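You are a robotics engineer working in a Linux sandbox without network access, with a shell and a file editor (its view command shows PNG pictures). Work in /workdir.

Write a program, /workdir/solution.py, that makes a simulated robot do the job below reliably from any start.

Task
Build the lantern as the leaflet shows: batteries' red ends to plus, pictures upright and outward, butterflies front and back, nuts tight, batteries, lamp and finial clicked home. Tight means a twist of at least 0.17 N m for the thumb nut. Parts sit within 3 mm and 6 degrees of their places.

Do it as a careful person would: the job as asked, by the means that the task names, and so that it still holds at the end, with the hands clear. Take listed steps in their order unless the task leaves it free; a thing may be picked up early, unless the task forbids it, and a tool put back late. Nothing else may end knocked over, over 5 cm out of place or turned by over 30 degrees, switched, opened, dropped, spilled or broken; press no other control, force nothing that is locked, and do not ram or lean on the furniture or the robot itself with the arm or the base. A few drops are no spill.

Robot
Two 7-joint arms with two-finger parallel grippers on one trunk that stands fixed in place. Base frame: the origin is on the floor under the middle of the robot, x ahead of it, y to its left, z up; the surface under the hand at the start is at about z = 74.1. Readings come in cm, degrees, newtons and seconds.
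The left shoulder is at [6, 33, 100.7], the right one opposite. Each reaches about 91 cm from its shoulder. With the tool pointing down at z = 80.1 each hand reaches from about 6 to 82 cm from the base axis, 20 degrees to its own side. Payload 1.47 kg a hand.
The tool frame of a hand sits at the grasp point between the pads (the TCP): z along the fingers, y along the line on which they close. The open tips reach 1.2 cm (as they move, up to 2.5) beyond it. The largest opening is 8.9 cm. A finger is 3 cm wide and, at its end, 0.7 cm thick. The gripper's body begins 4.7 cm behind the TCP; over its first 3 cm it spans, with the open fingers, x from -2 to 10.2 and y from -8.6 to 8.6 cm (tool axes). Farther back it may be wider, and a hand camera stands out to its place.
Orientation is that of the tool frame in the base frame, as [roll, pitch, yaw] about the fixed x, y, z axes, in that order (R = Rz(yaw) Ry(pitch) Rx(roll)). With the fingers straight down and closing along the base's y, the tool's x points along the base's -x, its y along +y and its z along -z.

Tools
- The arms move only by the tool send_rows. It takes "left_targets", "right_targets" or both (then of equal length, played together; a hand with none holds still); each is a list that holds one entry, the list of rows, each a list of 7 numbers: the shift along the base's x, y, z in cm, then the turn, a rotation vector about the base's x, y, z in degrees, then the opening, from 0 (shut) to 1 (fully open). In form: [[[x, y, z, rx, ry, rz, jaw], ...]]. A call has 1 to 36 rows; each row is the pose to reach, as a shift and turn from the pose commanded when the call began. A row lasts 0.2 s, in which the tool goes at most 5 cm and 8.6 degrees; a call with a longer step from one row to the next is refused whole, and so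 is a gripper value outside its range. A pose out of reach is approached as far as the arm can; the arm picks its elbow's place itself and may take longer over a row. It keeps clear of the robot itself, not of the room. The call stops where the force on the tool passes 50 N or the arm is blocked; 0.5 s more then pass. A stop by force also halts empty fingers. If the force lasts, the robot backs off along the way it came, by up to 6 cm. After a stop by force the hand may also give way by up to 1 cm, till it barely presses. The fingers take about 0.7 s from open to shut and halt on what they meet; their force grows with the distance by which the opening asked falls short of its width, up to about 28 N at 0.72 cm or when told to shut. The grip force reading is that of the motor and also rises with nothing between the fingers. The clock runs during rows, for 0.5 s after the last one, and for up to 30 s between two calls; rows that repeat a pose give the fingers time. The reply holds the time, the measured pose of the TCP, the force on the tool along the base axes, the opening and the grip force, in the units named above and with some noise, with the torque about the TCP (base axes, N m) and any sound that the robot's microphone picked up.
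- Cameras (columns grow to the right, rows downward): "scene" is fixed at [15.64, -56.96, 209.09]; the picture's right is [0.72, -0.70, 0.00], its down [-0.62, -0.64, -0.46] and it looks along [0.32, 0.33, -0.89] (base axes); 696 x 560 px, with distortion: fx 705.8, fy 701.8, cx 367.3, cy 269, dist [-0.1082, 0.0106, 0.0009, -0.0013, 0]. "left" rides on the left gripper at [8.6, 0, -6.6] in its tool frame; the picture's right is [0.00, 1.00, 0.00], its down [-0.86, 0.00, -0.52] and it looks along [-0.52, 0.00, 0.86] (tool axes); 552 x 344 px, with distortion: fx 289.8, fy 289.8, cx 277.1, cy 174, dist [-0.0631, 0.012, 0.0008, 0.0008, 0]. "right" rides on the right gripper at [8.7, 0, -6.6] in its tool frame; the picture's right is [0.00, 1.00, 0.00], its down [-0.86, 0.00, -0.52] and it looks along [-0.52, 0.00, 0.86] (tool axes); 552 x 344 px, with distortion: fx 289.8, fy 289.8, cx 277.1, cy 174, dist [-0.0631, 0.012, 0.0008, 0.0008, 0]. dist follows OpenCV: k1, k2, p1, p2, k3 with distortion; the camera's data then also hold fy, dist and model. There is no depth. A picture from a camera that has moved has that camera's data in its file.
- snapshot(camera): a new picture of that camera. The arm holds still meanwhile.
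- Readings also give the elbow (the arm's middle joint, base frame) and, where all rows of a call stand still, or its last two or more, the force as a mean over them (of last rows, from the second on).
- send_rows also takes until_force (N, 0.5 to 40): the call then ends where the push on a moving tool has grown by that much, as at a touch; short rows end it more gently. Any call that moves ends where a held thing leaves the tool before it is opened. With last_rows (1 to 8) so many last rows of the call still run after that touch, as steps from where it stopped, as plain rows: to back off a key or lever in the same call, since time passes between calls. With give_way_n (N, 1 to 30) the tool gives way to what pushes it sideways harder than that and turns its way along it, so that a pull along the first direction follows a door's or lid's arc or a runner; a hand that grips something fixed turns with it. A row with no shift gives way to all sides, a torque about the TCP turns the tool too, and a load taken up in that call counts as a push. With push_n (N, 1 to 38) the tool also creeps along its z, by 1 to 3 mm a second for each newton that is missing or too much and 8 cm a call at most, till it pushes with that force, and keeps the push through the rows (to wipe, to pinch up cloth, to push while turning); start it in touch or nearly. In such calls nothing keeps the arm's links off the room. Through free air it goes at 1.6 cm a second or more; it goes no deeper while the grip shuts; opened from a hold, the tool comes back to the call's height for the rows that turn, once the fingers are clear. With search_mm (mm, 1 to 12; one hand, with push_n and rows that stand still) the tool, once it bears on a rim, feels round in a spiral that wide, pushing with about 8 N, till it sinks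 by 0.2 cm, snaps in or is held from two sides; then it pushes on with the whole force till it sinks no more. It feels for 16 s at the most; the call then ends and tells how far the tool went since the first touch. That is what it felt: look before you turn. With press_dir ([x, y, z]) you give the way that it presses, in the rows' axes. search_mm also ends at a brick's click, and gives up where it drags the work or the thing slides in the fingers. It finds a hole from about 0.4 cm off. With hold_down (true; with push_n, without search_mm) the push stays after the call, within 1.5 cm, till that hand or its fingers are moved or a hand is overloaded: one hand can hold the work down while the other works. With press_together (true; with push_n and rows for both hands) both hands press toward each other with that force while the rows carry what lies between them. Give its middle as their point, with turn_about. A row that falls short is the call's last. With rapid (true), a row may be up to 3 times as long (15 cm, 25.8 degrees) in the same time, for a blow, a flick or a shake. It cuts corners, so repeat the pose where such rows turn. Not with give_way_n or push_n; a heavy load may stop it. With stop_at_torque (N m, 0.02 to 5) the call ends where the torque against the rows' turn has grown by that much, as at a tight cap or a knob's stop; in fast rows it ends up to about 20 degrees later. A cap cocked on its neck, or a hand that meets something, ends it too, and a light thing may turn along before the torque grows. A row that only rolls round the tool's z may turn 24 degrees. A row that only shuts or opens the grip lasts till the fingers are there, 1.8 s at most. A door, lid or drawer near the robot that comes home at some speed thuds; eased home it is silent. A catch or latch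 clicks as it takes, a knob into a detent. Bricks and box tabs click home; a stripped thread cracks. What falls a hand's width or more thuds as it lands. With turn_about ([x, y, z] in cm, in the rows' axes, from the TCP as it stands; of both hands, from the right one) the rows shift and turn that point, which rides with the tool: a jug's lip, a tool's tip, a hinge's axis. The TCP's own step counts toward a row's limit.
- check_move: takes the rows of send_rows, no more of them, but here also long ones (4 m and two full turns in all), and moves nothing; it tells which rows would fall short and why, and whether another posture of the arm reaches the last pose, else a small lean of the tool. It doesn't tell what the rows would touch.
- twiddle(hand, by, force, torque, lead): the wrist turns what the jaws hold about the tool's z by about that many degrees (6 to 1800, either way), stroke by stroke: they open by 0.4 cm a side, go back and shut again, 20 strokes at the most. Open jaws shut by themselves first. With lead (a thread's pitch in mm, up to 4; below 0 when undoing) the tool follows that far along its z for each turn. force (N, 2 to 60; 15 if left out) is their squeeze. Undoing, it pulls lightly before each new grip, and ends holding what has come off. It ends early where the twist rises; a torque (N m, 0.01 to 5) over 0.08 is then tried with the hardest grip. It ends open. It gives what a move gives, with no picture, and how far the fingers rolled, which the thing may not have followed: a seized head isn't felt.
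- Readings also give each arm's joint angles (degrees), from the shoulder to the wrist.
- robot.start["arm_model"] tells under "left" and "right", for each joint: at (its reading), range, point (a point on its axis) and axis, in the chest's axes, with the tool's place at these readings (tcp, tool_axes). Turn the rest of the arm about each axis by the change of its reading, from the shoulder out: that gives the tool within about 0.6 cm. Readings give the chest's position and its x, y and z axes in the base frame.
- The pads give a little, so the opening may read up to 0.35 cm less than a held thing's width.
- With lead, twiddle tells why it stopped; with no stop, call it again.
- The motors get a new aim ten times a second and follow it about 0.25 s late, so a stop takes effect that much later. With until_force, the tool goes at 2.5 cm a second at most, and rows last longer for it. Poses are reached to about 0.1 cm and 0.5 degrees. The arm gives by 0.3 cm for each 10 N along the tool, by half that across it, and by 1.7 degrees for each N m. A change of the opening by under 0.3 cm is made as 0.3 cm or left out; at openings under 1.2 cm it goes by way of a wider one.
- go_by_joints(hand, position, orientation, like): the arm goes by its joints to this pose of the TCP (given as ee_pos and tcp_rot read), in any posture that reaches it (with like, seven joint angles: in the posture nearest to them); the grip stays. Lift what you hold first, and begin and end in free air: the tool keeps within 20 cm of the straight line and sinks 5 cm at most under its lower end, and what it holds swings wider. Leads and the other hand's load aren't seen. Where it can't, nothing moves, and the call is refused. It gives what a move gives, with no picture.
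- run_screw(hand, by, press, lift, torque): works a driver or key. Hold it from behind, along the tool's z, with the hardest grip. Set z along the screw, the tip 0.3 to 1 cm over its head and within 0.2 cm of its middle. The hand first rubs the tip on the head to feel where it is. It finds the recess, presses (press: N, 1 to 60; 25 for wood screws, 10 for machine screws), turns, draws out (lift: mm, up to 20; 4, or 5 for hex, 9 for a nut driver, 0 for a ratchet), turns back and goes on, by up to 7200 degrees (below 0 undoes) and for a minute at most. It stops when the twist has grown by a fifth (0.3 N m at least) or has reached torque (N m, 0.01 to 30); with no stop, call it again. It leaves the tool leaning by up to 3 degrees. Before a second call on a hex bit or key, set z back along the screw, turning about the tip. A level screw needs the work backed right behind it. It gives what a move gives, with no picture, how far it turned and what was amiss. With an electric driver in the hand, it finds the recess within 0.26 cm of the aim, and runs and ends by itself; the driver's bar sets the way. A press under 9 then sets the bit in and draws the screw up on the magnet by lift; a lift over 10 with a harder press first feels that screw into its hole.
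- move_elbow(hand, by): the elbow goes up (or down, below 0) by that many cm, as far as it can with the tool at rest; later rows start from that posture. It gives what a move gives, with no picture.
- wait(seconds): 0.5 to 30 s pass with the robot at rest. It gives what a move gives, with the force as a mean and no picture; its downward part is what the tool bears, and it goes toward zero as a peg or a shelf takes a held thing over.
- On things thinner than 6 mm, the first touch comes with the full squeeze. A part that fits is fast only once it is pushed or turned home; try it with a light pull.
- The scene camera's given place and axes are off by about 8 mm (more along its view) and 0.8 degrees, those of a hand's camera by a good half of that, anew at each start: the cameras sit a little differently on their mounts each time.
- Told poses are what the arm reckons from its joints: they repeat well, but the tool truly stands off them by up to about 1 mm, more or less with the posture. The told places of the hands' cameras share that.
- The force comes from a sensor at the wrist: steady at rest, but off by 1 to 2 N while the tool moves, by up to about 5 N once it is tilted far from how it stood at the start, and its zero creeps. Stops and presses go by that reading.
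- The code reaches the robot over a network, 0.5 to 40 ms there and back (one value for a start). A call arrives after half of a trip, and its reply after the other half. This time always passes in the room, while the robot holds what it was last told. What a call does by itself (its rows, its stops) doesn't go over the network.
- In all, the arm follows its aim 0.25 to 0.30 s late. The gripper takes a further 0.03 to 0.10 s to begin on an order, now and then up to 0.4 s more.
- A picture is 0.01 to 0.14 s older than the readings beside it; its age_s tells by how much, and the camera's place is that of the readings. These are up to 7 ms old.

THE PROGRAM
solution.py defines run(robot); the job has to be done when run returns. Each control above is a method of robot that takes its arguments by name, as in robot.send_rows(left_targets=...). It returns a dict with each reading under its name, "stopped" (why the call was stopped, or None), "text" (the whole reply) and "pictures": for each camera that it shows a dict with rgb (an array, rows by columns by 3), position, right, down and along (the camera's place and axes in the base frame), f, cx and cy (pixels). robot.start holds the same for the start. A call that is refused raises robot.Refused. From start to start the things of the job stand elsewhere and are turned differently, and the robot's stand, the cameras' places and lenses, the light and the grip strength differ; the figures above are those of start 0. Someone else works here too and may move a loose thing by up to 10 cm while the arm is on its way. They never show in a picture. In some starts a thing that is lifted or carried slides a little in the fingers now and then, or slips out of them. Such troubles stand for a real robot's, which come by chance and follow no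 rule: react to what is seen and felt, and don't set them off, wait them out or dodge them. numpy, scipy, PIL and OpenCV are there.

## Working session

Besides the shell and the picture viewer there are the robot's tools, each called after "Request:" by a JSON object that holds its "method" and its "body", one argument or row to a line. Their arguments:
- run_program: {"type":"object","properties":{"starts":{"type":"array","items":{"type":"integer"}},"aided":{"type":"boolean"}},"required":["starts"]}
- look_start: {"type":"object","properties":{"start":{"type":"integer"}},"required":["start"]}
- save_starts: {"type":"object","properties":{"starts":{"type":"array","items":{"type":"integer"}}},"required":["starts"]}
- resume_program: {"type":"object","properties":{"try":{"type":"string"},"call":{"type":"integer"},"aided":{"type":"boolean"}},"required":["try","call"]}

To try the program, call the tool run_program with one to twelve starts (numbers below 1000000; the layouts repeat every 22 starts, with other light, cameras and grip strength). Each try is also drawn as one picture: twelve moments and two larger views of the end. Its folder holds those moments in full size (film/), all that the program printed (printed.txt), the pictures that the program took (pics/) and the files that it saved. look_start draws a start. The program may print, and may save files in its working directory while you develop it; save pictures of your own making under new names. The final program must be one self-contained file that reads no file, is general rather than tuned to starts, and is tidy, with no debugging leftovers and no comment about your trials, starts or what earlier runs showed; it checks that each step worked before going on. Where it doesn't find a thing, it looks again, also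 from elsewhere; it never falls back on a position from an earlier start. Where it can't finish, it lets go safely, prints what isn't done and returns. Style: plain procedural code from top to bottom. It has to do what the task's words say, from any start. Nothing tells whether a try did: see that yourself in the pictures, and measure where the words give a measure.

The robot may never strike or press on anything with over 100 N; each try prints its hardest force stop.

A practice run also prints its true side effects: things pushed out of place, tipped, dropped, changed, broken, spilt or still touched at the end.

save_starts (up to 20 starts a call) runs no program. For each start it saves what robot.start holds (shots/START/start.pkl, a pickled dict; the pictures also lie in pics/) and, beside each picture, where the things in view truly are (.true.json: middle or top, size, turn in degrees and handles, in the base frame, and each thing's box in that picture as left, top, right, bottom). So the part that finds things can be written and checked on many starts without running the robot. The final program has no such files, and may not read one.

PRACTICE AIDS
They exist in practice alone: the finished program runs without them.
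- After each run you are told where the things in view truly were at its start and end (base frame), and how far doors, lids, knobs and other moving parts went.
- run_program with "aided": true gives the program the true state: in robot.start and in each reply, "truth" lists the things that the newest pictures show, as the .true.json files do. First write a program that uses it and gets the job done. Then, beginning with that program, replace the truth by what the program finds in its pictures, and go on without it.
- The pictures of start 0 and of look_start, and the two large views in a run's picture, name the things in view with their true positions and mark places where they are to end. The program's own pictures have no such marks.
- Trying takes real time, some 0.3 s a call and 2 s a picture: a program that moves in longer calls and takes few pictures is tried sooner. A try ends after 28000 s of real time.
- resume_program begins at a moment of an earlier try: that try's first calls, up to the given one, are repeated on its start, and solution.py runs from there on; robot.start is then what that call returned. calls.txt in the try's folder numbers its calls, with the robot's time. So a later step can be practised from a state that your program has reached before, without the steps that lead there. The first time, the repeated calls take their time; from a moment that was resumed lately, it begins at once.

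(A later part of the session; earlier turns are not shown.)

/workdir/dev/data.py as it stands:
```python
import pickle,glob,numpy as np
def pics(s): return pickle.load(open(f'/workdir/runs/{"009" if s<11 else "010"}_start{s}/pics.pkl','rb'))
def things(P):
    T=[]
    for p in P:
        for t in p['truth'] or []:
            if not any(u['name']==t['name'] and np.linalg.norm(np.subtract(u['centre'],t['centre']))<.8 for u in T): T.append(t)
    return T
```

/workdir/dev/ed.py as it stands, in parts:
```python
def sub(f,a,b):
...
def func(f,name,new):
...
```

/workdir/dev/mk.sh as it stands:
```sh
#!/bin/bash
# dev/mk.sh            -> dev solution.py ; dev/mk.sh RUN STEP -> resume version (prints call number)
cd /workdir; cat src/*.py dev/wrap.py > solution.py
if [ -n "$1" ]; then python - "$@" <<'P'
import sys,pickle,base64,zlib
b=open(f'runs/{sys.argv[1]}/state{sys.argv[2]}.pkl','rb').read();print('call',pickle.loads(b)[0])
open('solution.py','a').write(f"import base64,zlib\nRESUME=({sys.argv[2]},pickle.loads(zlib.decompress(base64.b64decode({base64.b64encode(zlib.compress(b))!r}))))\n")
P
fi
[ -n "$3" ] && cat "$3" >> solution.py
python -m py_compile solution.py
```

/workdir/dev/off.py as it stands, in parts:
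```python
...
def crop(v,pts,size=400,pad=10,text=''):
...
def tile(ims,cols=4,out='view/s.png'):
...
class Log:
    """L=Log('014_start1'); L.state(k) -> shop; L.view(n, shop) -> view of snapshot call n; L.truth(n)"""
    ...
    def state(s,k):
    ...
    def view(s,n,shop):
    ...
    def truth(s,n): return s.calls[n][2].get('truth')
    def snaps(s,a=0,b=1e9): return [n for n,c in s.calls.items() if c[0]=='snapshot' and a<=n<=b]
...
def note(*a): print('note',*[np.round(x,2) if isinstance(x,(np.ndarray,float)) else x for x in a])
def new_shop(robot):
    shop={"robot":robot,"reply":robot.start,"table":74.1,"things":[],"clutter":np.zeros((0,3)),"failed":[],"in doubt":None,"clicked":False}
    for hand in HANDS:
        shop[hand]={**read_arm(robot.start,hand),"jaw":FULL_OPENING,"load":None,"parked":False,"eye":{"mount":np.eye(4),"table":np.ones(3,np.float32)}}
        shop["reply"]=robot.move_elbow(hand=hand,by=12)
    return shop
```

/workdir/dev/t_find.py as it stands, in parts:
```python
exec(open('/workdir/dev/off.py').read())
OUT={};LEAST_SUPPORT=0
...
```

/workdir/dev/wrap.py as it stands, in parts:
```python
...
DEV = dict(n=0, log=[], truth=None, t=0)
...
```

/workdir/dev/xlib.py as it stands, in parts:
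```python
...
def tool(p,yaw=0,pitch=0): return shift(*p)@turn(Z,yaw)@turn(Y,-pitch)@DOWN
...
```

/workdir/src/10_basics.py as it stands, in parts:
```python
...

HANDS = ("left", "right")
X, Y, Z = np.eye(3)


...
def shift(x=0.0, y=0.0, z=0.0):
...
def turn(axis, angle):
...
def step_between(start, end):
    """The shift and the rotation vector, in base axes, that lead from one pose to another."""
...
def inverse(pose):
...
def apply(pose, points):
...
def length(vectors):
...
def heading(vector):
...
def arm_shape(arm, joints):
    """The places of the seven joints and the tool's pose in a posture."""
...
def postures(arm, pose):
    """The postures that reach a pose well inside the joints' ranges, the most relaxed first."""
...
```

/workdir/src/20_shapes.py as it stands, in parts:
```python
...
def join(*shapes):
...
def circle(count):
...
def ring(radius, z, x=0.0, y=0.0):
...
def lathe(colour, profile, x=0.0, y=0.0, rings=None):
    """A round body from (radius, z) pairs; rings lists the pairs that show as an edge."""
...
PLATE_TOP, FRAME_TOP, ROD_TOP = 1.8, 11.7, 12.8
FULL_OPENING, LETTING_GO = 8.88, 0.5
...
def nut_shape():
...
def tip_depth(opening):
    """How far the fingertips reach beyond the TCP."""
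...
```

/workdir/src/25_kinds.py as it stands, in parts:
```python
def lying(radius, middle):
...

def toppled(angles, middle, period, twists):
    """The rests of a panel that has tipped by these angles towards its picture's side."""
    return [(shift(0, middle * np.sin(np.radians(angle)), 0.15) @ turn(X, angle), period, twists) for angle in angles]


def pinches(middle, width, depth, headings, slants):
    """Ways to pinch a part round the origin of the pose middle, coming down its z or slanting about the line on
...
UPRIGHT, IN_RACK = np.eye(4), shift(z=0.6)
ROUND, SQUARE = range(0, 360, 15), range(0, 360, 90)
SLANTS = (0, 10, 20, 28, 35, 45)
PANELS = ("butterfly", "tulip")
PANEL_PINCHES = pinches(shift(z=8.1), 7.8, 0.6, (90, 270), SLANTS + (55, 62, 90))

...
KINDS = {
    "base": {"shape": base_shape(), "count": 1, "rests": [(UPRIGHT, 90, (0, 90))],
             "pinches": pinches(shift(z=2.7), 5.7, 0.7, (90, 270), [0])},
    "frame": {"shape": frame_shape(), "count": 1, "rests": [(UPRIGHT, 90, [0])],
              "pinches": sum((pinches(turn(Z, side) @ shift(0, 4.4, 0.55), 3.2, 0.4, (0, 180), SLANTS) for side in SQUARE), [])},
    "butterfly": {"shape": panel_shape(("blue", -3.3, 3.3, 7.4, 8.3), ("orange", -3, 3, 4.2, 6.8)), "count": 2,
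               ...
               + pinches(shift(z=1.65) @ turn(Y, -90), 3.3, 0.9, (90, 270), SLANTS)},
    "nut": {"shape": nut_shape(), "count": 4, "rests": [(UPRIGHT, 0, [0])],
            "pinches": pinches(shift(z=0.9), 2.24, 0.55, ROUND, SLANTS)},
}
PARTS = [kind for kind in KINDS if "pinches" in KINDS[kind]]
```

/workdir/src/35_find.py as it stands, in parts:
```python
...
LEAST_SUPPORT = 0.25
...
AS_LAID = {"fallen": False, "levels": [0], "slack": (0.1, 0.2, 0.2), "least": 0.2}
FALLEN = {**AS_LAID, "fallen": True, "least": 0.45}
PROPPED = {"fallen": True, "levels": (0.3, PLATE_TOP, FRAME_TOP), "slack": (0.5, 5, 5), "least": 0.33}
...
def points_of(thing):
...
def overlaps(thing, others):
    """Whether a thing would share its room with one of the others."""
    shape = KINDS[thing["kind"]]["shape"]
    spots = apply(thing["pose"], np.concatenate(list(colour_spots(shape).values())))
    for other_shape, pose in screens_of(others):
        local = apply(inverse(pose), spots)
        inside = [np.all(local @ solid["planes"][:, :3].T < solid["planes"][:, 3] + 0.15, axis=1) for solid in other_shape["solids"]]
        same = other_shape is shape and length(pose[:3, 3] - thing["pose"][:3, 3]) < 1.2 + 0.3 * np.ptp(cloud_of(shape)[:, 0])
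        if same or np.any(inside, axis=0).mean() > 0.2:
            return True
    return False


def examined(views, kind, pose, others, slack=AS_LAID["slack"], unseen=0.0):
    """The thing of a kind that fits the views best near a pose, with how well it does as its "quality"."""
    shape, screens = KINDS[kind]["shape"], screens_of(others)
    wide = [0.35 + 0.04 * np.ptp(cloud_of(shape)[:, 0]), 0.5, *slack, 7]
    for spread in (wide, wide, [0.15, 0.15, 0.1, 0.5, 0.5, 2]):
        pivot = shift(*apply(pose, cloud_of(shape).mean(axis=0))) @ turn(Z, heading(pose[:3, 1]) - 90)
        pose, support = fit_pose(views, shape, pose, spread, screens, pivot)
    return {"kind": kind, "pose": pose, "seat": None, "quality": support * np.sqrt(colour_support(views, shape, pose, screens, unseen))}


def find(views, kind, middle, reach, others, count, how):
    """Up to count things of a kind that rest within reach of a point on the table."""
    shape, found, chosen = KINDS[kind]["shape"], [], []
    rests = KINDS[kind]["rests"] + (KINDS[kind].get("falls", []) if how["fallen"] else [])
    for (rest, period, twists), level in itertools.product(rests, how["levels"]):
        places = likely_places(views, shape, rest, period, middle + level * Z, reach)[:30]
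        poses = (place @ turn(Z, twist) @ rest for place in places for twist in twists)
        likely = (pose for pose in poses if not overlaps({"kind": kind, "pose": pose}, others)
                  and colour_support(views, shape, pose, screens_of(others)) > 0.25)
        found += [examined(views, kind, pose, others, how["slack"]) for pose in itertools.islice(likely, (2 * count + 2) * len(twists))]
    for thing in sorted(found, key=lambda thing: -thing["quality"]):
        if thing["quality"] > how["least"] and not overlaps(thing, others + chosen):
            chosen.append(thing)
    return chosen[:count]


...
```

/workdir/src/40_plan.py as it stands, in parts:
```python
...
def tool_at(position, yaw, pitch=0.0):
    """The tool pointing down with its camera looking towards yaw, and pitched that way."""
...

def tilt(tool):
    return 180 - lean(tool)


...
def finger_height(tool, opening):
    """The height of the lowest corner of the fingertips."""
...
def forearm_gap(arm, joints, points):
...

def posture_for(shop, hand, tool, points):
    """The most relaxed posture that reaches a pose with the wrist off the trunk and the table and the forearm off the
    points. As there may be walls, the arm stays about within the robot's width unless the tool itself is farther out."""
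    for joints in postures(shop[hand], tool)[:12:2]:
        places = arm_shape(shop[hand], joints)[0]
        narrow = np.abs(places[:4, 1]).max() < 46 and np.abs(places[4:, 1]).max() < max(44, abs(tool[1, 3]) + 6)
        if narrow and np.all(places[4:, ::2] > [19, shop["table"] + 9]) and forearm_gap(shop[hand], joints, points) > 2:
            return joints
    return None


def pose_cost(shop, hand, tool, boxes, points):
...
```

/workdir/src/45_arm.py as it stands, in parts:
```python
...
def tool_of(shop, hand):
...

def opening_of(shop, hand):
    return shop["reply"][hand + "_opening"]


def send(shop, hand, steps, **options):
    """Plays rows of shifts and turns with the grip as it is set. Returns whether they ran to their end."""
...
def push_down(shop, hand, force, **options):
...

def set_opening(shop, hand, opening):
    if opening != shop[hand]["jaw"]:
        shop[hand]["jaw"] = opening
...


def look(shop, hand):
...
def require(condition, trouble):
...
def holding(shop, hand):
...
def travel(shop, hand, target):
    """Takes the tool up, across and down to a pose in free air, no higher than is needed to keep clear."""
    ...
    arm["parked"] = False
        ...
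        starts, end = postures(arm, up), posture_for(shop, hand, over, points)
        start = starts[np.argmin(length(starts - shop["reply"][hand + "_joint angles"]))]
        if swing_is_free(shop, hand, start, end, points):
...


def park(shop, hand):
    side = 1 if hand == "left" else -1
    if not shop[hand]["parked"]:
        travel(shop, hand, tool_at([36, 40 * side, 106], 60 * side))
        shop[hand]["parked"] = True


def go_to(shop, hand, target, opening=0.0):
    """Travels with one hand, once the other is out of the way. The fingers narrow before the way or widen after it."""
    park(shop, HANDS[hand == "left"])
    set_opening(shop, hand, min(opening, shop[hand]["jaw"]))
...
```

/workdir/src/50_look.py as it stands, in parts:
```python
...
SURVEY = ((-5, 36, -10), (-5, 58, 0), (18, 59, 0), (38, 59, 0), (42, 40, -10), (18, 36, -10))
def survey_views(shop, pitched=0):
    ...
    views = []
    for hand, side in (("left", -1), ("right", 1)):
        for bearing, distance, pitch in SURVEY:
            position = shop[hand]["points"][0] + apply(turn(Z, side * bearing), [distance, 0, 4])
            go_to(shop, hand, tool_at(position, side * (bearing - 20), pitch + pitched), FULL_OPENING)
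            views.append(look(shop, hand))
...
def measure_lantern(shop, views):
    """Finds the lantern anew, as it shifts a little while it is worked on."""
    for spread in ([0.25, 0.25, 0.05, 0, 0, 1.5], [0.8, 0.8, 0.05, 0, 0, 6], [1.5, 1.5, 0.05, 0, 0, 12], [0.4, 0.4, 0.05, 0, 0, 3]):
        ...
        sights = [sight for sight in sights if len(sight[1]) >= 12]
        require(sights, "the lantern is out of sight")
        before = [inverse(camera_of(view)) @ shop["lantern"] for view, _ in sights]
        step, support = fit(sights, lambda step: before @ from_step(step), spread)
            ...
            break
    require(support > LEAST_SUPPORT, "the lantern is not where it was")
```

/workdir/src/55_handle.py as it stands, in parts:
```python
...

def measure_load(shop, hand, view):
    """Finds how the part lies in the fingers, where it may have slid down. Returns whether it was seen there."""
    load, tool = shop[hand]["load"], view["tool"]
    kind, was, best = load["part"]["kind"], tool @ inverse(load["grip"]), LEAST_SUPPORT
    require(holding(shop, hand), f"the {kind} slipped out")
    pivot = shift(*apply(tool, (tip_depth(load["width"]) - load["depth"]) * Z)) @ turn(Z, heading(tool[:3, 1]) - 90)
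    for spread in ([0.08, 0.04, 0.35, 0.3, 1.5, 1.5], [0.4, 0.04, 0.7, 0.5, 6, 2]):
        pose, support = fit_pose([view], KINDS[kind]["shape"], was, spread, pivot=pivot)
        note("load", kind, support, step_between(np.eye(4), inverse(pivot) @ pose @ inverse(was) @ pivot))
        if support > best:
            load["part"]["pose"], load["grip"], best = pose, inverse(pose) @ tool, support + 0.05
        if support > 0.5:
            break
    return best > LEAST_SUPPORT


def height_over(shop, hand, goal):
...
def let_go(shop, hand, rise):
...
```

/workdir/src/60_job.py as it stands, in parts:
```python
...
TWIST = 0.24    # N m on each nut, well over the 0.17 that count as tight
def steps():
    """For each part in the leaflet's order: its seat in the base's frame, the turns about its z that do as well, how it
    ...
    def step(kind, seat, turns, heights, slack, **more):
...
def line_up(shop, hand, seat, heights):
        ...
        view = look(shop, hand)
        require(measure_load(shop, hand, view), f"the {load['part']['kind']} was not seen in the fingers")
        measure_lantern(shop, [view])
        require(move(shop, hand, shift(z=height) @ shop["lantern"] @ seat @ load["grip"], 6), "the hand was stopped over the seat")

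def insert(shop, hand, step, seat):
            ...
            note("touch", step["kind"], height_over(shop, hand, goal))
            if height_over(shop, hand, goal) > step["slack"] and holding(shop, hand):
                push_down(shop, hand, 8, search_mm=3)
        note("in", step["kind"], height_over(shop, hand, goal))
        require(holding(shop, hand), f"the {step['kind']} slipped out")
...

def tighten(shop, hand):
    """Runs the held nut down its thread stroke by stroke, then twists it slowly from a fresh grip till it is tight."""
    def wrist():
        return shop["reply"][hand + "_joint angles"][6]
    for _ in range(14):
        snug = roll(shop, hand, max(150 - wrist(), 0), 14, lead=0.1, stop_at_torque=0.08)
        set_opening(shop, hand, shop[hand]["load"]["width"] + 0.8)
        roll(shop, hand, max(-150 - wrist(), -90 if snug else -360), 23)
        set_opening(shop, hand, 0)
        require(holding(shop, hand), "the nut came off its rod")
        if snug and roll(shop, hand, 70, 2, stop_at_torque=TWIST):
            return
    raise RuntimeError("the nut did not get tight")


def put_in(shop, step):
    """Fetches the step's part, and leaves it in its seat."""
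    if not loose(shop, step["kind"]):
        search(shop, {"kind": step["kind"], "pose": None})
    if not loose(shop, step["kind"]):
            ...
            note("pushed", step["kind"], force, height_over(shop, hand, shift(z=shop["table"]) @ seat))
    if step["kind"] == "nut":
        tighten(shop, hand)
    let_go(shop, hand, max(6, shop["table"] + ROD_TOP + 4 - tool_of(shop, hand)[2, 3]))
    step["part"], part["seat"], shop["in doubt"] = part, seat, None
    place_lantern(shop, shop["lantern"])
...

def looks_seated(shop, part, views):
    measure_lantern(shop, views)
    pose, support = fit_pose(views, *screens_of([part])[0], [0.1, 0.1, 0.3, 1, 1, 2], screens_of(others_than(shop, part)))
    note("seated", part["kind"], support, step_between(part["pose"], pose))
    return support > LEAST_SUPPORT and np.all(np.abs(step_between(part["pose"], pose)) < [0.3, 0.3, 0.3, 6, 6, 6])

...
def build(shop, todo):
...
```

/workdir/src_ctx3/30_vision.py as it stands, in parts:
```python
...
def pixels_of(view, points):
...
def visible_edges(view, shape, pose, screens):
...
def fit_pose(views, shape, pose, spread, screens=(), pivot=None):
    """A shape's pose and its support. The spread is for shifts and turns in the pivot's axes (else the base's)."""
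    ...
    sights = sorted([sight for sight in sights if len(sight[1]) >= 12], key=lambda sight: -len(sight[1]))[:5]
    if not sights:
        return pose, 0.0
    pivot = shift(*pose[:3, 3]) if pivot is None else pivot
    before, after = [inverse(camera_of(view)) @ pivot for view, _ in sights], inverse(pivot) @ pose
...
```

View /workdir/view/s.png

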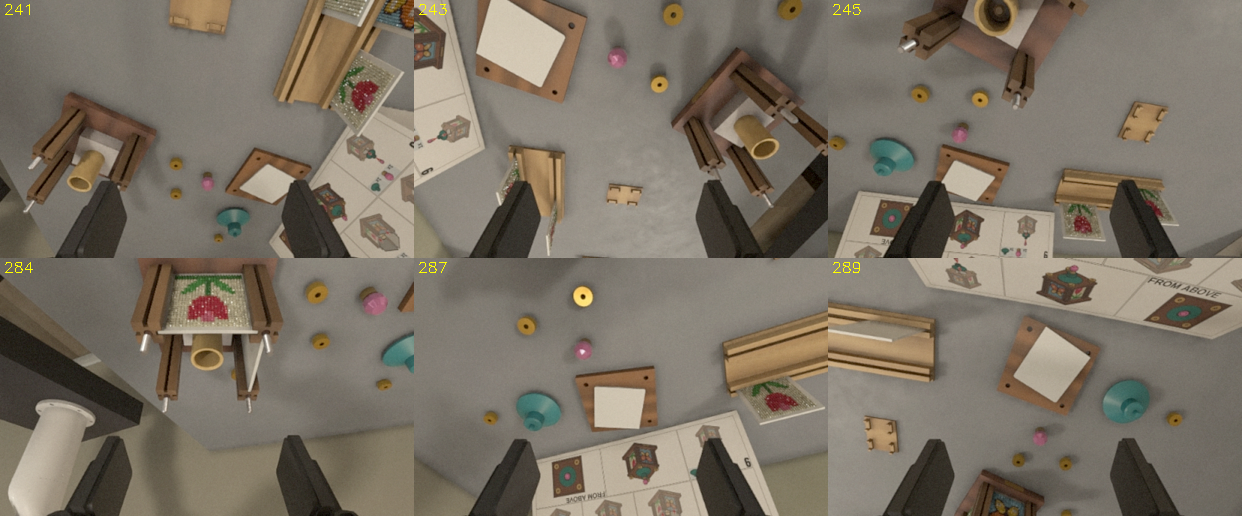

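```bash
cd /workdir && sed -n '1,175p' src/20_shapes.py | grep -v '^$' | cut -c1-190; grep -n 'take post\|near post' runs/017_start2*/trace.txt | head; grep -n 'take tulip\|take butt\|search\|near tul\|near but' runs/017_start9*/trace.txt | head
```

```text
# ---------------------------------------------------------------- shapes
# A shape is a dict of lists. Its convex "solids" hide what lies behind them; each has a colour, planes (normal and
# offset) and a cloud of points that the hands keep clear of. Its "edges" (rows of point and tangent) and the
# outlines of its "cones", which depend on the view, are matched to pictures.
def join(*shapes):
    return {key: [item for shape in shapes for item in shape.get(key, [])] for key in ("solids", "edges", "cones")}
def line(start, end):
    start, end = np.array(start, float), np.array(end, float)
    count = int(np.clip(length(end - start) / 0.22, 1, 28))
    points = start + np.outer((np.arange(count) + 0.5) / count, end - start)
    return {"edges": [np.c_[points, np.tile(unit(end - start), (count, 1))]]}
def outline(corners):
    return join(*[line(a, b) for a, b in zip(corners, np.roll(corners, -1, axis=0))])
def rectangle(x0, x1, y0, y1, z):
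    return np.array([[x0, y0, z], [x1, y0, z], [x1, y1, z], [x0, y1, z]], float)
def prism(corners, height):
    return join(outline(corners), outline(corners + height * Z), *[line(c, c + height * Z) for c in corners])
def circle(count):
    angles = np.arange(count) * 2 * np.pi / count
    return np.c_[np.cos(angles), np.sin(angles), np.zeros(count)]
def ring(radius, z, x=0.0, y=0.0):
    out = circle(int(np.clip(radius * 36, 16, 72)))
    return {"edges": [np.c_[out * radius + [x, y, z], np.cross(Z, out)]]}
def bulk(colour, x0, x1, y0, y1, z0, z1):
    """A box whose edges are not looked for."""
    low, high = np.sort([[x0, y0, z0], [x1, y1, z1]], axis=0)
    ticks = [np.linspace(a, b, min(int((b - a) / 0.7) + 2, 24)) for a, b in zip(low, high)]
    return {"solids": [{"colour": colour, "planes": np.c_[np.r_[np.eye(3), -np.eye(3)], np.r_[high, -low]],
                        "cloud": np.stack(np.meshgrid(*ticks), -1).reshape(-1, 3)}]}
def block(colour, x0, x1, y0, y1, z0, z1):
    return join(bulk(colour, x0, x1, y0, y1, z0, z1), prism(rectangle(x0, x1, y0, y1, z0), z1 - z0))
def lathe(colour, profile, x=0.0, y=0.0, rings=None):
    """A round body from (radius, z) pairs; rings lists the pairs that show as an edge."""
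    out = circle(16)
    pieces = [ring(*profile[i], x, y) for i in (range(len(profile)) if rings is None else rings)]
    for (r0, z0), (r1, z1) in zip(profile, profile[1:]):
        if z1 > z0:
            slope = (r1 - r0) / (z1 - z0)
            sides = np.c_[out - slope * Z, out @ [x, y, 0] + 0.98 * r0 - slope * z0] / np.hypot(1, slope)
            levels = np.linspace(z0, z1, int(np.hypot(z1 - z0, r1 - r0) / 0.7) + 2)
            cloud = np.concatenate([out[::1 if r0 > 1 else 2] * (r0 + slope * (z - z0)) + [x, y, z] for z in levels])
            solid = {"colour": colour, "planes": np.r_[sides, [[0, 0, 1, z1], [0, 0, -1, -z0]]], "cloud": cloud}
            pieces.append({"solids": [solid], "cones": [(x, y, z0, z1, r0, slope)]})
    return join(*pieces)
def cloud_of(shape):
    return np.concatenate([solid["cloud"] for solid in shape["solids"]])
def edges_seen_from(shape, eye):
    """The edges of a shape, with the outlines that its round parts show to an eye."""
    edges = list(shape["edges"])
    for x, y, z0, z1, r0, slope in shape["cones"]:
        away = eye[:2] - [x, y]
        cosine = (r0 + slope * (eye[2] - z0)) / max(length(away), 1e-6)
        if abs(cosine) < 0.97:
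            for angle in np.arctan2(away[1], away[0]) + np.array([1, -1]) * np.arccos(cosine):
                out = np.array([np.cos(angle), np.sin(angle), 0])
                edges += line(out * r0 + [x, y, z0], out * (r0 + slope * (z1 - z0)) + [x, y, z1])["edges"]
    return np.concatenate(edges)
def hidden_by(shape, pose, points, eye, margin):
    """Which points the solids of a shape at a pose, grown by margin, hide from an eye."""
    points, eye = apply(inverse(pose), points), apply(inverse(pose), eye)
    hidden = np.zeros(len(points), bool)
    for solid in shape["solids"]:
        planes = solid["planes"]
        room = planes[:, 3:] + margin - planes[:, :3] @ points.T
        rate = planes[:, :3] @ (eye - points).T
        crossing = room / np.where(np.abs(rate) < 1e-9, 1e-9, rate)
        hidden |= np.where(rate <= -1e-9, crossing, 0).max(axis=0) < np.where(rate > -1e-9, crossing, 1).min(axis=0)
    return hidden
# ---------------------------------------------------------------- the kit's parts and the gripper
RODS = [(-4.6, -4.6), (4.6, -4.6), (4.6, 4.6), (-4.6, 4.6)]
PLATE_TOP, FRAME_TOP, ROD_TOP = 1.8, 11.7, 12.8
FULL_OPENING, LETTING_GO = 8.88, 0.5
def base_shape():
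    """The plus marks lie towards x, the front towards -y."""
    pieces = [block("wood", -6.8, 6.8, -6.8, 6.8, 0, PLATE_TOP), bulk("black", -2.85, 2.85, -2.6, 2.6, 1.7, 1.82),
              outline(rectangle(-2.85, 2.85, -2.6, 2.6, 1.82))]
    pieces += [block(None, side * 2.6, side * 2.85, -2.6, 2.6, PLATE_TOP, 3.4) for side in (-1, 1)]
    for x, y in RODS:
        pieces += [outline(rectangle(x - 1.15, x + 1.15, y - 1.15, y + 1.15, PLATE_TOP)),
                   lathe(None, [(0.25, 2.3), (0.25, ROD_TOP)], x, y, rings=[])]
    return join(*pieces)
def battery_shape():
    """The red end lies towards z."""
    return join(lathe("green", [(0.7, -2.42), (0.7, 1.05)]), lathe("red", [(0.7, 1.05), (0.7, 2.42)], rings=[1]))
def lamp_shape():
    return join(block(None, -3.15, 3.15, -2.9, 2.9, 0, 2.26), bulk("white", -3.15, 3.15, -2.9, 2.9, 2.2, 2.26),
                lathe(None, [(1.2, 2.26), (1.2, 3.9)]), lathe(None, [(0.48, 4.0), (0.48, 4.8)], rings=[1]))
def shade_shape():
    return join(lathe("amber", [(1.6, 0), (1.6, 5.2)]), ring(1.26, 0), ring(1.26, 5.2))
def post_shape():
    side = [[-1.1, -1.1, 0], [-0.195, -1.1, 0], [-0.195, -0.63, 0], [0.195, -0.63, 0], [0.195, -1.1, 0]]
    corners = np.concatenate([apply(turn(Z, angle), side) for angle in range(0, 360, 90)])
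    return join(bulk("wood", -1.1, 1.1, -1.1, 1.1, 0, 9.2), prism(corners, 9.2), ring(0.33, 0), ring(0.33, 9.2))
def panel_shape(*patches):
    """The picture faces -y; patches are its coloured areas as (colour, x0, x1, z0, z1)."""
    picture = apply(turn(X, 90), rectangle(-3.33, 3.33, 0.4, 8.3, 0.19))
    return join(block(None, -3.9, 3.9, -0.15, 0.15, 0, 8.7), outline(picture),
                *[bulk(colour, x0, x1, -0.2, -0.15, z0, z1) for colour, x0, x1, z0, z1 in patches])
def frame_shape():
    bars = [bulk("wood", *box, 0, 1) for box in ((-6, 3.14, -6, -3.14), (3.14, 6, -6, 3.14), (-3.14, 6, 3.14, 6), (-6, -3.14, -3.14, 6))]
    return join(*bars, prism(rectangle(-6, 6, -6, 6, 0), 1), ring(3.14, 1), *[ring(0.38, 1, x, y) for x, y in RODS])
def nut_shape():
    return join(lathe(None, [(0.6, 0), (0.6, 0.4)], rings=[]), lathe("brass", [(1.12, 0.4), (1.12, 1.4)]), ring(0.33, 1.4))
def roof_shape():
    return join(lathe(None, [(3.05, 0), (3.05, 0.6)], rings=[0]), lathe(None, [(0.3, 4), (0.3, 5)], rings=[1]),
                lathe("teal", [(3.8, 0.6), (3.8, 0.9), (1.49, 2.37), (1.49, 4)]))
def finial_shape():
    return join(lathe("brass", [(0.89, 0), (0.89, 1.2)]), ring(0.35, 0),
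                lathe("pink", [(0.8, 1.2), (1.17, 1.69), (1.17, 2.51), (0.69, 3.25)], rings=[1, 2, 3]))
def rack_shape():
    rails = [block("wood", -10, 10, row + side * 0.28, row + side * 1.04, 0.6, 2) for row in (-3.3, 3.3) for side in (-1, 1)]
    return join(block("wood", -10, 10, -4.7, 4.7, 0, 0.6), *rails)
def leaflet_shape():
    """The sheet with its white margins. The room behind it counts as taken, so that no part is seen in its print."""
    margins = [bulk("paper", x0, x1, 0, 0.1, 0, z1) for x0, x1, z1 in ((-21, 21, 1.5), (-21, -19.5, 9), (19.5, 21, 9))]
    sheet = bulk(None, -21, 21, 0.1, 0.2, 0, 29.7)
    sheet["solids"][0]["planes"] = bulk(None, -21, 21, 0.1, 15, 0, 29.7)["solids"][0]["planes"]
    return join(*margins, sheet, outline(apply(turn(X, 90), rectangle(-21, 21, 0, 29.7, 0))))
def tip_depth(opening):
206:#202 t304 near post 0.83 0.86 [-0.01 0.01 0.01 0.0 -0.0 -0.06]
228:#220 t331 near post 0.83 0.82 [-0.01 0.01 0.0 0.0 -0.0 -0.27]
255:#246 t369 near post 0.72 0.78 [-0.03 0.02 -0.01 0.0 -0.0 -0.12]
273:#264 t395 near post 0.77 0.84 [-0.01 0.03 -0.01 0.0 0.0 -0.04]
297:#284 t434 near post 0.87 0.84 [0.02 -0.03 0.01 0.0 -0.0 -0.28]
266:#242 t377 near butterfly 0.77 0.84 [0.01 -0.02 -0.02 -0.0 -0.0 0.02]
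292:#261 t402 near tulip 0.78 0.81 [-0.04 0.01 -0.04 0.0 0.0 -0.07]
317:#280 t427 near butterfly 0.72 0.69 [0.02 -0.01 0.0 -0.0 -0.0 0.25]
378:    search(shop, hand, kind, planned[:3, 3])
380:  File "solution.py", line 1081, in search
```

```bash
cd /workdir && cat > dev/t.py <<'E'
exec(open('/workdir/dev/off.py').read())
ims=[]
def zoom(v,c,r,text):
    k=200/r
    im=cv2.warpAffine(v['image'][:,:,::-1],np.array([[k,0,200-k*c[0]],[0,k,200-k*c[1]]],float),(400,400),flags=cv2.INTER_CUBIC)
    im=(255*(im.clip(0,255)/255)**.55).astype('u1');cv2.putText(im,text,(3,14),0,.5,(0,255,255),1);return im
L=Log('017_start2');sh=L.state(5)
for n in L.snaps(190,300):
    tr=[t for t in L.truth(n) if 'post' in t['name'] and t['tilt']>45]
    if tr: print(n,[(t['centre'],t['yaw'],t['tilt']) for t in tr])
for n in (244,246):
    v=L.view(n,sh);t=[t for t in L.truth(n) if 'post' in t['name'] and t['tilt']>45][0]
    ims.append(zoom(v,pixels_of(v,np.array(t['centre'])),110,str(n)))
ims.append(zoom(L.view(202,sh),(277,200),70,'202'))
ims.append(zoom(L.view(284,sh),(277,200),70,'284'))
L=Log('017_start9');sh=L.state(10)
for n in L.snaps(286,300)[-2:]:
    v=L.view(n,sh);t=[t for t in L.truth(n) if ('butt' in t['name'] or 'tulip' in t['name']) and t['tilt']>45]
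    if t: ims.append(zoom(v,pixels_of(v,np.array(t[0]['centre'])),70,str(n)))
ims.append(zoom(L.view(242,sh),(277,170),130,'242'))
ims.append(zoom(L.view(261,sh),(277,170),130,'261'))
tile(ims,4)
E
python dev/t.py | cut -c1-200 | head -30
```

```text
190 [([57.6, 26.3, 75.4], -81.0, 90)]
196 [([57.6, 26.3, 75.4], -81.0, 90)]
200 [([57.6, 26.3, 75.4], -81.0, 90)]
202 [([57.6, 26.3, 75.4], -81.0, 90)]
209 [([57.6, 26.3, 75.4], -81.0, 90)]
215 [([57.6, 26.3, 75.4], -81.0, 90)]
218 [([57.6, 26.3, 75.4], -81.0, 90)]
220 [([57.6, 26.3, 75.4], -81.0, 90)]
227 [([57.6, 26.3, 75.4], -81.0, 90)]
233 [([57.6, 26.3, 75.4], -81.0, 90)]
236 [([57.6, 26.3, 75.4], -81.0, 90)]
239 [([57.6, 26.3, 75.4], -81.0, 90)]
241 [([57.6, 26.3, 75.4], -81.0, 90)]
244 [([57.6, 26.3, 75.4], -81.0, 90)]
246 [([57.6, 26.3, 75.4], -81.0, 90)]
253 [([51.8, -12.1, 78.5], -120.0, 90)]
262 [([52.0, -11.9, 75.4], -120.0, 90)]
264 [([52.0, -11.9, 75.4], -120.0, 90)]
271 [([46.7, 3.8, 93.9], 46.0, 180)]
277 [([46.7, 3.7, 80.3], 45.0, 180)]
282 [([46.7, 3.7, 80.3], 45.0, 180)]
284 [([46.7, 3.7, 80.3], 45.0, 180)]
291 [([46.7, 3.7, 80.3], 45.0, 180)]
297 [([46.8, 3.7, 80.3], 45.0, 180)]
300 [([46.8, 3.7, 80.3], 45.0, 180)]
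```

View /workdir/view/s.png

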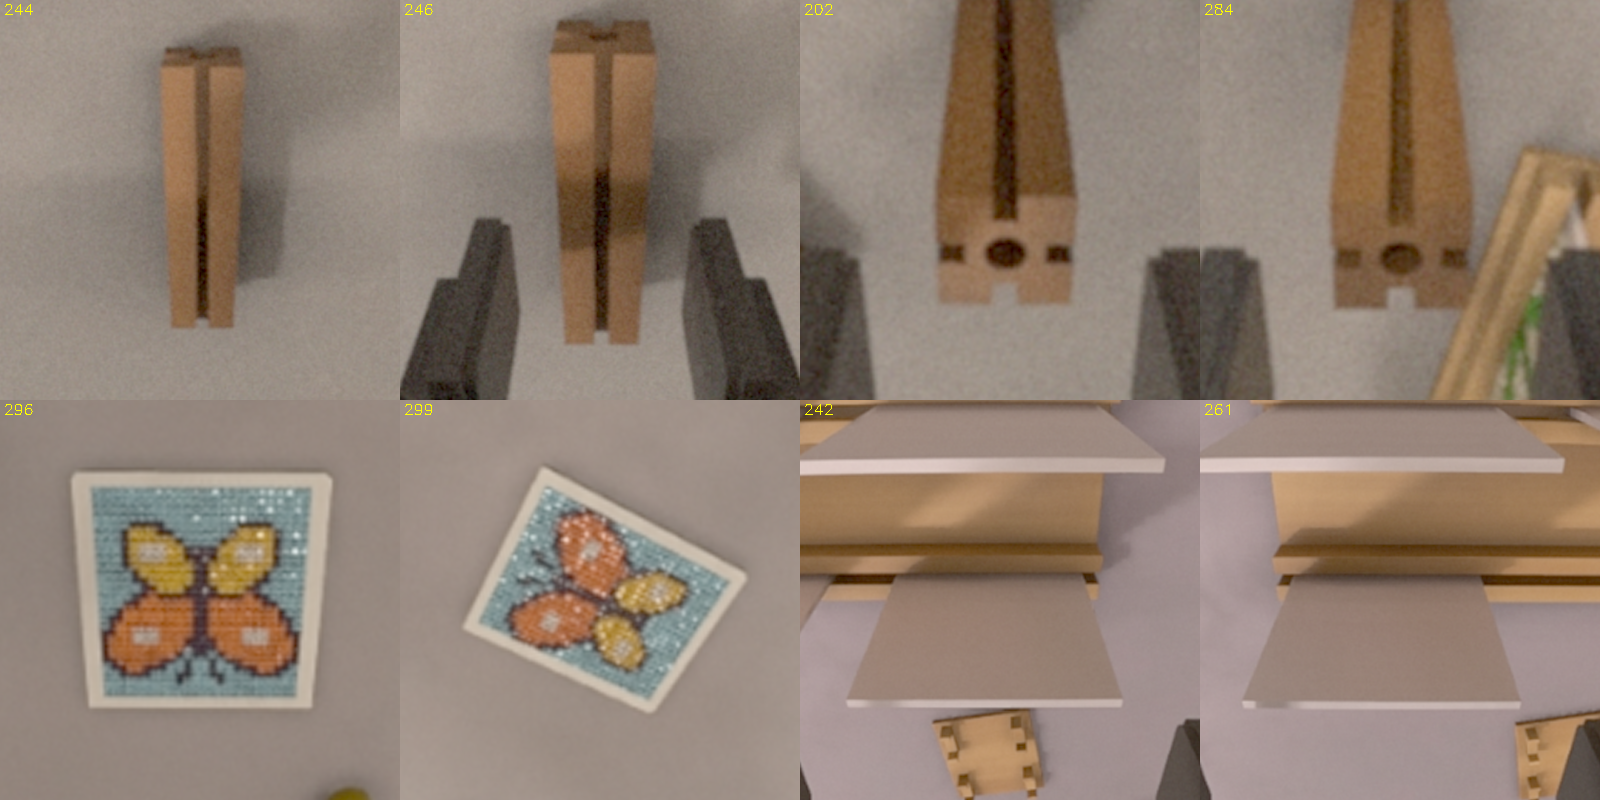

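```bash
cd /workdir && cat dev/ed.py && cat > dev/e.py <<'E'
exec(open('/workdir/dev/ed.py').read())
sub('20','(0.69, 3.25)], rings=[1, 2, 3]))','(0.69, 3.25)], rings=[3]))')
func('40','posture_for','''def posture_for(shop, hand, tool, points):
    """The most relaxed posture that reaches a pose with the wrist off the trunk, the table and the other arm, and the forearm
    off the points. As there may be walls, the arm stays about within the robot's width unless the tool itself is farther out."""
    for joints in postures(shop[hand], tool)[:12:2]:
        places = np.r_[arm_shape(shop[hand], joints)[0], [tool[:3, 3]]]
        narrow = np.abs(places[:4, 1]).max() < 46 and np.abs(places[4:, 1]).max() < max(44, abs(tool[1, 3]) + 6)
        apart = length(np.maximum((places[4:, :2] - PARKED[other(hand)][:2, 3]) * [1, SIDE[hand]], 0)).min() > 20
        if narrow and apart and np.all(places[4:7, ::2] > [19, shop["table"] + 9]) and forearm_gap(shop[hand], joints, points) > 2:
            return joints
    return None
''')
sub('40','''def tilt(tool):''','''PARKED = {hand: tool_at([36, 40 * SIDE[hand], 106], 60 * SIDE[hand]) for hand in HANDS}


def other(hand):
    return HANDS[hand == "left"]


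def tilt(tool):''')
sub('10','''HANDS = ("left", "right")
''','''HANDS = ("left", "right")
SIDE = {"left": 1, "right": -1}
''')
func('45','park','''def park(shop, hand):
    if not shop[hand]["parked"]:
        travel(shop, hand, PARKED[hand])
        shop[hand]["parked"] = True
''')
sub('45','park(shop, HANDS[hand == "left"])','park(shop, other(hand))')
sub('50','''    for hand, side in (("left", -1), ("right", 1)):
        for bearing, distance, pitch in SURVEY:
            position = shop[hand]["points"][0] + apply(turn(Z, side * bearing), [distance, 0, 4])
            go_to(shop, hand, tool_at(position, side * (bearing - 20), pitch + pitched), FULL_OPENING)''','''    for hand in HANDS:
        for bearing, distance, pitch in SURVEY:
            position = shop[hand]["points"][0] + apply(turn(Z, -SIDE[hand] * bearing), [distance, 0, 4])
            go_to(shop, hand, tool_at(position, SIDE[hand] * (20 - bearing), pitch + pitched), FULL_OPENING)''')
E
python dev/e.py; grep -n '\bother\b' src/*.py | cut -c1-170
```

```text
def sub(f,a,b):
    import glob
    f=glob.glob('/workdir/src/'+f+'*')[0];s=open(f).read();assert a in s,(f,a);open(f,'w').write(s.replace(a,b))
def func(f,name,new):
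    import glob,re
    f=glob.glob('/workdir/src/'+f+'*')[0];s=open(f).read();a=s.index('def '+name+'(');m=re.search(r'\n\n\n\S',s[a:]);b=a+m.start()+1 if m else len(s)
    open(f,'w').write(s[:a]+new.strip('\n')+'\n'+s[b:] if new else s[:a]+s[b+2:])
src/40_plan.py:21:def other(hand):
src/40_plan.py:80:    return [thing for thing in shop["things"] if not any(thing is other for other in left_out)]
src/40_plan.py:84:    """The most relaxed posture that reaches a pose with the wrist off the trunk, the table and the other arm, and the forearm
src/40_plan.py:89:        apart = length(np.maximum((places[4:, :2] - PARKED[other(hand)][:2, 3]) * [1, SIDE[hand]], 0)).min() > 20
src/40_plan.py:168:        if gaps[index] > 0 and all(length(places[index] - other) > 7 for other in chosen):
src/45_arm.py:137:    """Travels with one hand, once the other is out of the way. The fingers narrow before the way or widen after it."""
src/45_arm.py:138:    park(shop, other(hand))
src/50_look.py:29:        if costs[index] < np.inf and hand_gap(tool, boxes, points) > 3 and all(tool[:3, 1] @ other[:3, 1] < 0.3 for other in chosen):
src/50_look.py:35:    """Pictures of a point from several sides, by the hand that is at work unless only the other gets there."""
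src/50_look.py:127:    """Looks in the views for a part that was last known at a pose, and for any other that has left its place."""
```

```bash
cd /workdir && cat > dev/t.py <<'E'
exec(open('/workdir/dev/off.py').read())
L=Log('018_start14');sh=L.state(13)
S=join(lathe("brass", [(0.6, 0), (0.75, 0.4)]), lathe("brass", [(1.12, 0.4), (1.12, 1.4)]), ring(0.33, 1.4),ring(0.33,0))
ims=[]
for n in (346,348,350,353,355):
    v=L.view(n,sh);P=shift(49.72,-32.73,sh['table']+1.4)@turn(X,180)
    P,s=fit_pose([v],S,P,[.15,.15,.05,0,0,0]);print(n,s)
    e=apply(P,visible_edges(v,S,P,[])[:,:3]);ims.append(crop(v,e,300,6))
    ims.append(crop(v,apply(P,1.12*circle(4)+[0,0,.9]),300,8))
tile(ims[::2]+ims[1::2],5)
E
python dev/t.py | cut -c1-200 | head -30
```

```text
346 0.4881052122289252
348 0.45590665648180256
350 0.4200107393164626
353 0.504165293987053
355 0.42313906091924147
```

View /workdir/view/s.png

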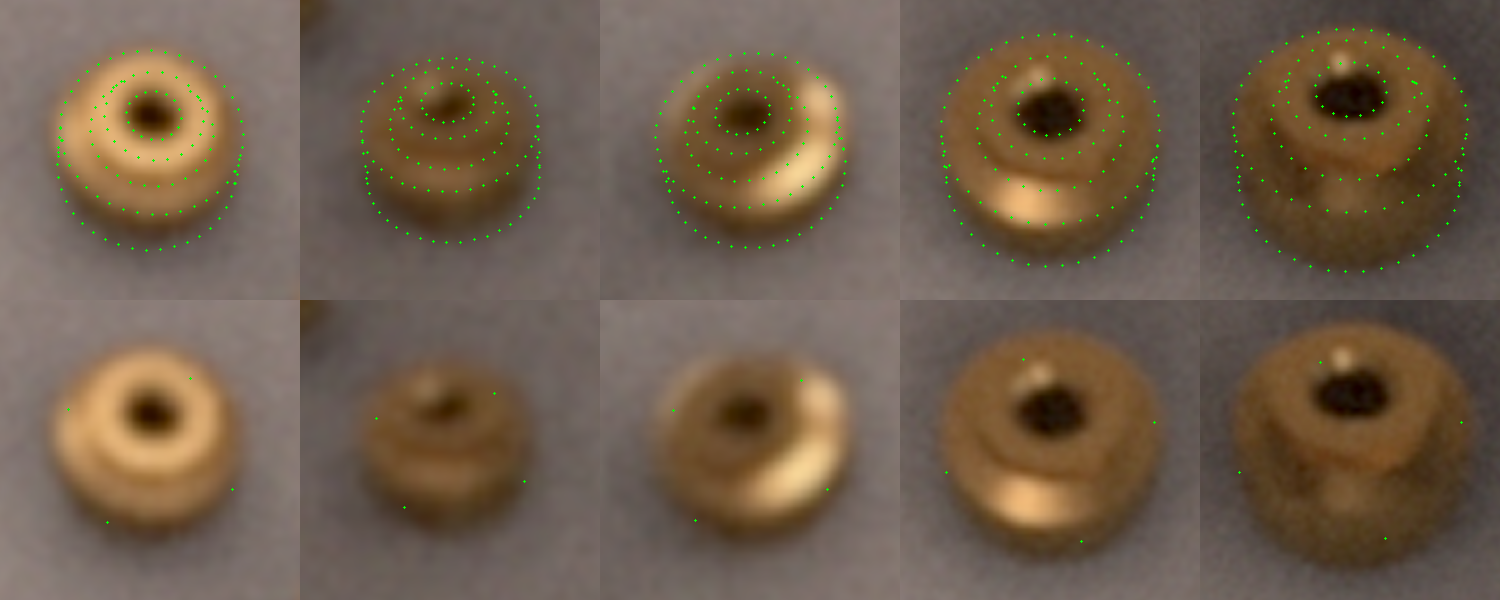

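```bash
cd /workdir && sed -i 's/^def other(hand):/def other_hand(hand):/; s/PARKED\[other(hand)\]/PARKED[other_hand(hand)]/' src/40_plan.py && sed -i 's/park(shop, other(hand))/park(shop, other_hand(hand))/' src/45_arm.py && cat > dev/t.py <<'E'
exec(open('/workdir/dev/off.py').read())
L=Log('018_start14');sh=L.state(13);T=sh['table'];print(T)
V=[L.view(n,sh) for n in (346,348,350,353,355)]
FL=shift(z=1.4)@turn(X,180)
def sc(S,xy,R,vs,zs=.05):
    P=shift(*xy,T)@R
    P,s=fit_pose(vs,S,P,[.15,.15,zs,0,0,0]);P,s=fit_pose(vs,S,P,[.1,.1,zs,0,0,0]);return s,P[2,3]-(shift(*xy,T)@R)[2,3]
for rc,z1,z2,rings in itertools.product((.72,.8,.88),(.3,),(.42,.52,.62),([0],)):
    S=join(lathe(None,[(rc,0),(rc,z1),(1.12,z2)],rings=rings),lathe("brass",[(1.12,z2),(1.12,1.4)]),ring(.33,1.4),ring(.33,0))
    out=[]
    for xy in ((49.72,-32.73),(48.6,-36.58),(58.1,-31.47)):
        for vs in (V[:3],V[3:]):
            out.append([sc(S,xy,R,vs,.02)[0] for R in (UPRIGHT,FL)])
    print(rc,z1,z2,*np.round(out,2))
E
python dev/t.py | cut -c1-200 | head -30
```

```text
73.04127755561615
0.72 0.3 0.42 [0.31 0.54] [0.49 0.56] [0.71 0.36] [0.73 0.46] [0.68 0.38] [0.73 0.35]
0.72 0.3 0.52 [0.31 0.54] [0.47 0.48] [0.7  0.33] [0.69 0.39] [0.67 0.35] [0.7  0.32]
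0.72 0.3 0.62 [0.28 0.52] [0.44 0.39] [0.69 0.31] [0.65 0.33] [0.66 0.33] [0.67 0.29]
0.8 0.3 0.42 [0.32 0.53] [0.48 0.59] [0.71 0.37] [0.71 0.42] [0.67 0.39] [0.73 0.38]
0.8 0.3 0.52 [0.31 0.53] [0.42 0.51] [0.7  0.34] [0.67 0.35] [0.67 0.37] [0.69 0.36]
0.8 0.3 0.62 [0.31 0.51] [0.42 0.43] [0.68 0.33] [0.62 0.31] [0.66 0.36] [0.66 0.3 ]
0.88 0.3 0.42 [0.33 0.48] [0.45 0.54] [0.7  0.39] [0.69 0.36] [0.66 0.43] [0.71 0.4 ]
0.88 0.3 0.52 [0.33 0.48] [0.47 0.49] [0.68 0.38] [0.65 0.31] [0.65 0.41] [0.69 0.34]
0.88 0.3 0.62 [0.32 0.44] [0.46 0.41] [0.66 0.37] [0.62 0.27] [0.65 0.4 ] [0.66 0.29]
```

```bash
cd /workdir && cat > dev/e.py <<'E'
exec(open('/workdir/dev/ed.py').read())
func('20','nut_shape','''def nut_shape():
    return join(lathe(None, [(0.78, 0), (0.78, 0.3), (1.12, 0.42)], rings=[0]), lathe("brass", [(1.12, 0.42), (1.12, 1.4)]),
                ring(0.33, 0), ring(0.33, 1.4))
''')
sub('25','''def toppled(''','''def upside_down(height):
    return shift(z=height) @ turn(X, 180)


def toppled(''')
sub('25','''    "nut": {"shape": nut_shape(), "count": 4, "rests": [(UPRIGHT, 0, [0])],
            "pinches": pinches(shift(z=0.9), 2.24, 0.55, ROUND, SLANTS)},''','''    "nut": {"shape": nut_shape(), "count": 4, "rests": [(UPRIGHT, 0, [0])],
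            "falls": [(upside_down(1.4), 0, [0]), (lying(1.12, 0.9), 180, (0, 180))],
            "pinches": pinches(shift(z=0.9), 2.24, 0.55, ROUND, SLANTS + (55, 90, 125, 135, 145, 160, 180))},''')
sub('25','''PANEL_PINCHES = pinches(shift(z=8.1), 7.8, 0.6, (90, 270), SLANTS + (55, 62, 90))''',
'''PANEL_PINCHES = (pinches(shift(z=8.1), 7.8, 0.6, (90, 270), SLANTS + (55, 62))
                 + sum((pinches(shift(z=z), 7.8, 0.6, (90, 270), (50, 70, 90, 110, 130)) for z in (1.7, 4.35, 7)), []))''')
sub('35','"fallen": True, "least": 0.45}','"fallen": True, "slack": (0.02, 0.2, 0.2), "least": 0.4}')
sub('35','[0.15, 0.15, 0.1, 0.5, 0.5, 2]','[0.15, 0.15, *np.minimum(slack, (0.1, 0.5, 0.5)), 2]')
sub('35','np.any(inside, axis=0).mean() > 0.2','np.any(inside, axis=0).mean() > 0.1')
sub('35','(2 * count + 2) * len(twists)','(3 * count + 2) * len(twists)')
sub('35','reach)[:30]','reach)[:40]')
sub('50','''    """Finds the lantern anew, as it shifts a little while it is worked on."""''','''    """Finds the lantern anew, as it shifts a little while it is worked on. Returns whether it was seen."""''')
sub('50','''        require(sights, "the lantern is out of sight")
''','''        if not sights:
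            return False
''')
sub('50','''    require(support > LEAST_SUPPORT, "the lantern is not where it was")''','''    return support > LEAST_SUPPORT''')
func('55','measure_load','''def measure_load(shop, hand, view):
    """Finds how the part lies in the fingers, where it may have slid down. Returns whether it was seen there."""
    load, tool = shop[hand]["load"], view["tool"]
    kind, was, best = load["part"]["kind"], tool @ inverse(load["grip"]), LEAST_SUPPORT
    require(holding(shop, hand), f"the {kind} slipped out")
    pivot = shift(*apply(tool, (tip_depth(load["width"]) - load["depth"]) * Z)) @ turn(Z, heading(tool[:3, 1]) - 90)
    overlap = points_of({"kind": kind, "pose": was})[:, 2].max() - finger_height(tool, load["width"])
    trials = [(slide, [0.08, 0.04, 0.3, 0.3, 1.5, 1.5]) for slide in np.arange(0, np.clip(overlap - 0.5, 0.1, 2.5), 0.7)]
    for slide, spread in trials + [(0, [0.4, 0.04, 0.7, 0.5, 6, 2])]:
        pose, support = fit_pose([view], KINDS[kind]["shape"], shift(z=-slide) @ was, spread, pivot=pivot)
        if support > best:
            load["part"]["pose"], load["grip"], best = pose, inverse(pose) @ tool, support + 0.06
    note("load", kind, best - 0.06, step_between(np.eye(4), inverse(pivot) @ load["part"]["pose"] @ inverse(was) @ pivot))
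    return best > LEAST_SUPPORT
''')
sub('60','''        measure_lantern(shop, [view])
''','''        require(measure_lantern(shop, [view]), "the lantern was not seen in its place")
''')
sub('60','''            if height_over(shop, hand, goal) > step["slack"] and holding(shop, hand):
                push_down(shop, hand, 8, search_mm=3)
''','''            for options in ({}, {"search_mm": 3}):
                if height_over(shop, hand, goal) > step["slack"] and holding(shop, hand):
                    push_down(shop, hand, 8, **options)
                    ease_off(shop, hand)
''')
sub('45','''def set_opening(''','''def ease_off(shop, hand):
    """Takes back the way by which the arm gives under the force on the tool."""
    send(shop, hand, [np.r_[np.multiply(shop["reply"][hand + "_force"], [0.015, 0.015, 0.03]), 0, 0, 0]])


def set_opening(''')
func('60','tighten','''def tighten(shop, hand):
    """Runs the held nut down its thread stroke by stroke, then twists it slowly from a fresh grip, pressing on it so
    that the lantern does not turn along. Returns whether it got tight."""
    arm = shop[hand]
    clockwise = np.sign(arm["axes"][6] @ arm["tool"][:3, 2])
    for _ in range(14):
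        snug = roll(shop, hand, max(150 - clockwise * joints_of(shop, hand)[6], 0), 14, lead=0.1, stop_at_torque=0.08)
        set_opening(shop, hand, arm["load"]["width"] + 0.8)
        roll(shop, hand, max(-150 - clockwise * joints_of(shop, hand)[6], -90 if snug else -360), 23)
        set_opening(shop, hand, 0)
        require(holding(shop, hand), "the nut came off its rod")
        if snug:
            push_down(shop, hand, 10)
            tight = roll(shop, hand, 70, 2, stop_at_torque=TWIST, push_n=10)
            ease_off(shop, hand)
            if tight:
                return True
    return False
''')
sub('45','''def opening_of(''','''def joints_of(shop, hand):
    return np.array(shop["reply"][hand + "_joint angles"])


def opening_of(''')
sub('45','length(starts - shop["reply"][hand + "_joint angles"])','length(starts - joints_of(shop, hand))')
sub('60','''    if step["kind"] == "nut":
        tighten(shop, hand)
    let_go(shop, hand, max(6, shop["table"] + ROD_TOP + 4 - tool_of(shop, hand)[2, 3]))
''','''    still_loose = step["kind"] == "nut" and not tighten(shop, hand)
    let_go(shop, hand, max(6, shop["table"] + ROD_TOP + 4 - tool_of(shop, hand)[2, 3]))
    if still_loose:
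        raise LookupError("a nut did not get tight")
''')
sub('60','''def looks_seated(shop, part, views):
    measure_lantern(shop, views)
''','''def looks_seated(shop, part, views):
    if not measure_lantern(shop, views):
        return False
''')
E
python dev/e.py; cat > dev/x_nut.py <<'E'
def nutyaw(shop,hand,tag):
    look(shop,hand);p=tool_of(shop,hand)[:3,3]
    n=[t for t in DEV['truth'] if 'nut' in t['name'] and length(np.array(t['centre'][:2])-p[:2])<1]
    b=[t for t in DEV['truth'] if 'frame' in t['name']]
    note('YAW',tag,[t['yaw'] for t in n],[t['centre'][2] for t in n],'frame',[t['yaw'] for t in b],[t['centre'] for t in b],'tool',heading(tool_of(shop,hand)[:3,0]))
_roll=roll
def roll(shop,hand,angle,rate,lead=0.0,**o):
    if rate==2: nutyaw(shop,hand,'before')
    r=_roll(shop,hand,angle,rate,lead,**o)
    if r or rate==2: nutyaw(shop,hand,'after')
    return r
_tighten=tighten
NUT=[0]
def tighten(shop,hand):
    r=_tighten(shop,hand);NUT[0]+=1
    def regrip(): set_opening(shop,hand,3.04);set_opening(shop,hand,0)
    if NUT[0]==1:
        for tq in (.1,.14,.18,.22,.26):
            regrip();push_down(shop,hand,10);s=_roll(shop,hand,-30,1,stop_at_torque=tq,push_n=10);ease_off(shop,hand);nutyaw(shop,hand,f'undo {tq} {s}')
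            if not s: break
        regrip();_roll(shop,hand,-50,5);nutyaw(shop,hand,'undone')
        for tq in (.06,.1,.14,.18,.22,.26,.3):
            regrip();push_down(shop,hand,10);s=_roll(shop,hand,35,1,stop_at_torque=tq,push_n=10);ease_off(shop,hand);nutyaw(shop,hand,f'do {tq} {s}')
    if NUT[0]==2:
        for tq in (.18,.24):
            shop['reply']=shop['robot'].twiddle(hand=hand,by=60,force=25,torque=tq,lead=1.0);nutyaw(shop,hand,f'twiddle {tq}')
    return r
def resumed(shop,k): build(shop,steps()[k:k+3])
E
dev/mk.sh 018_start9 13 dev/x_nut.py
```

```text
call 322
```

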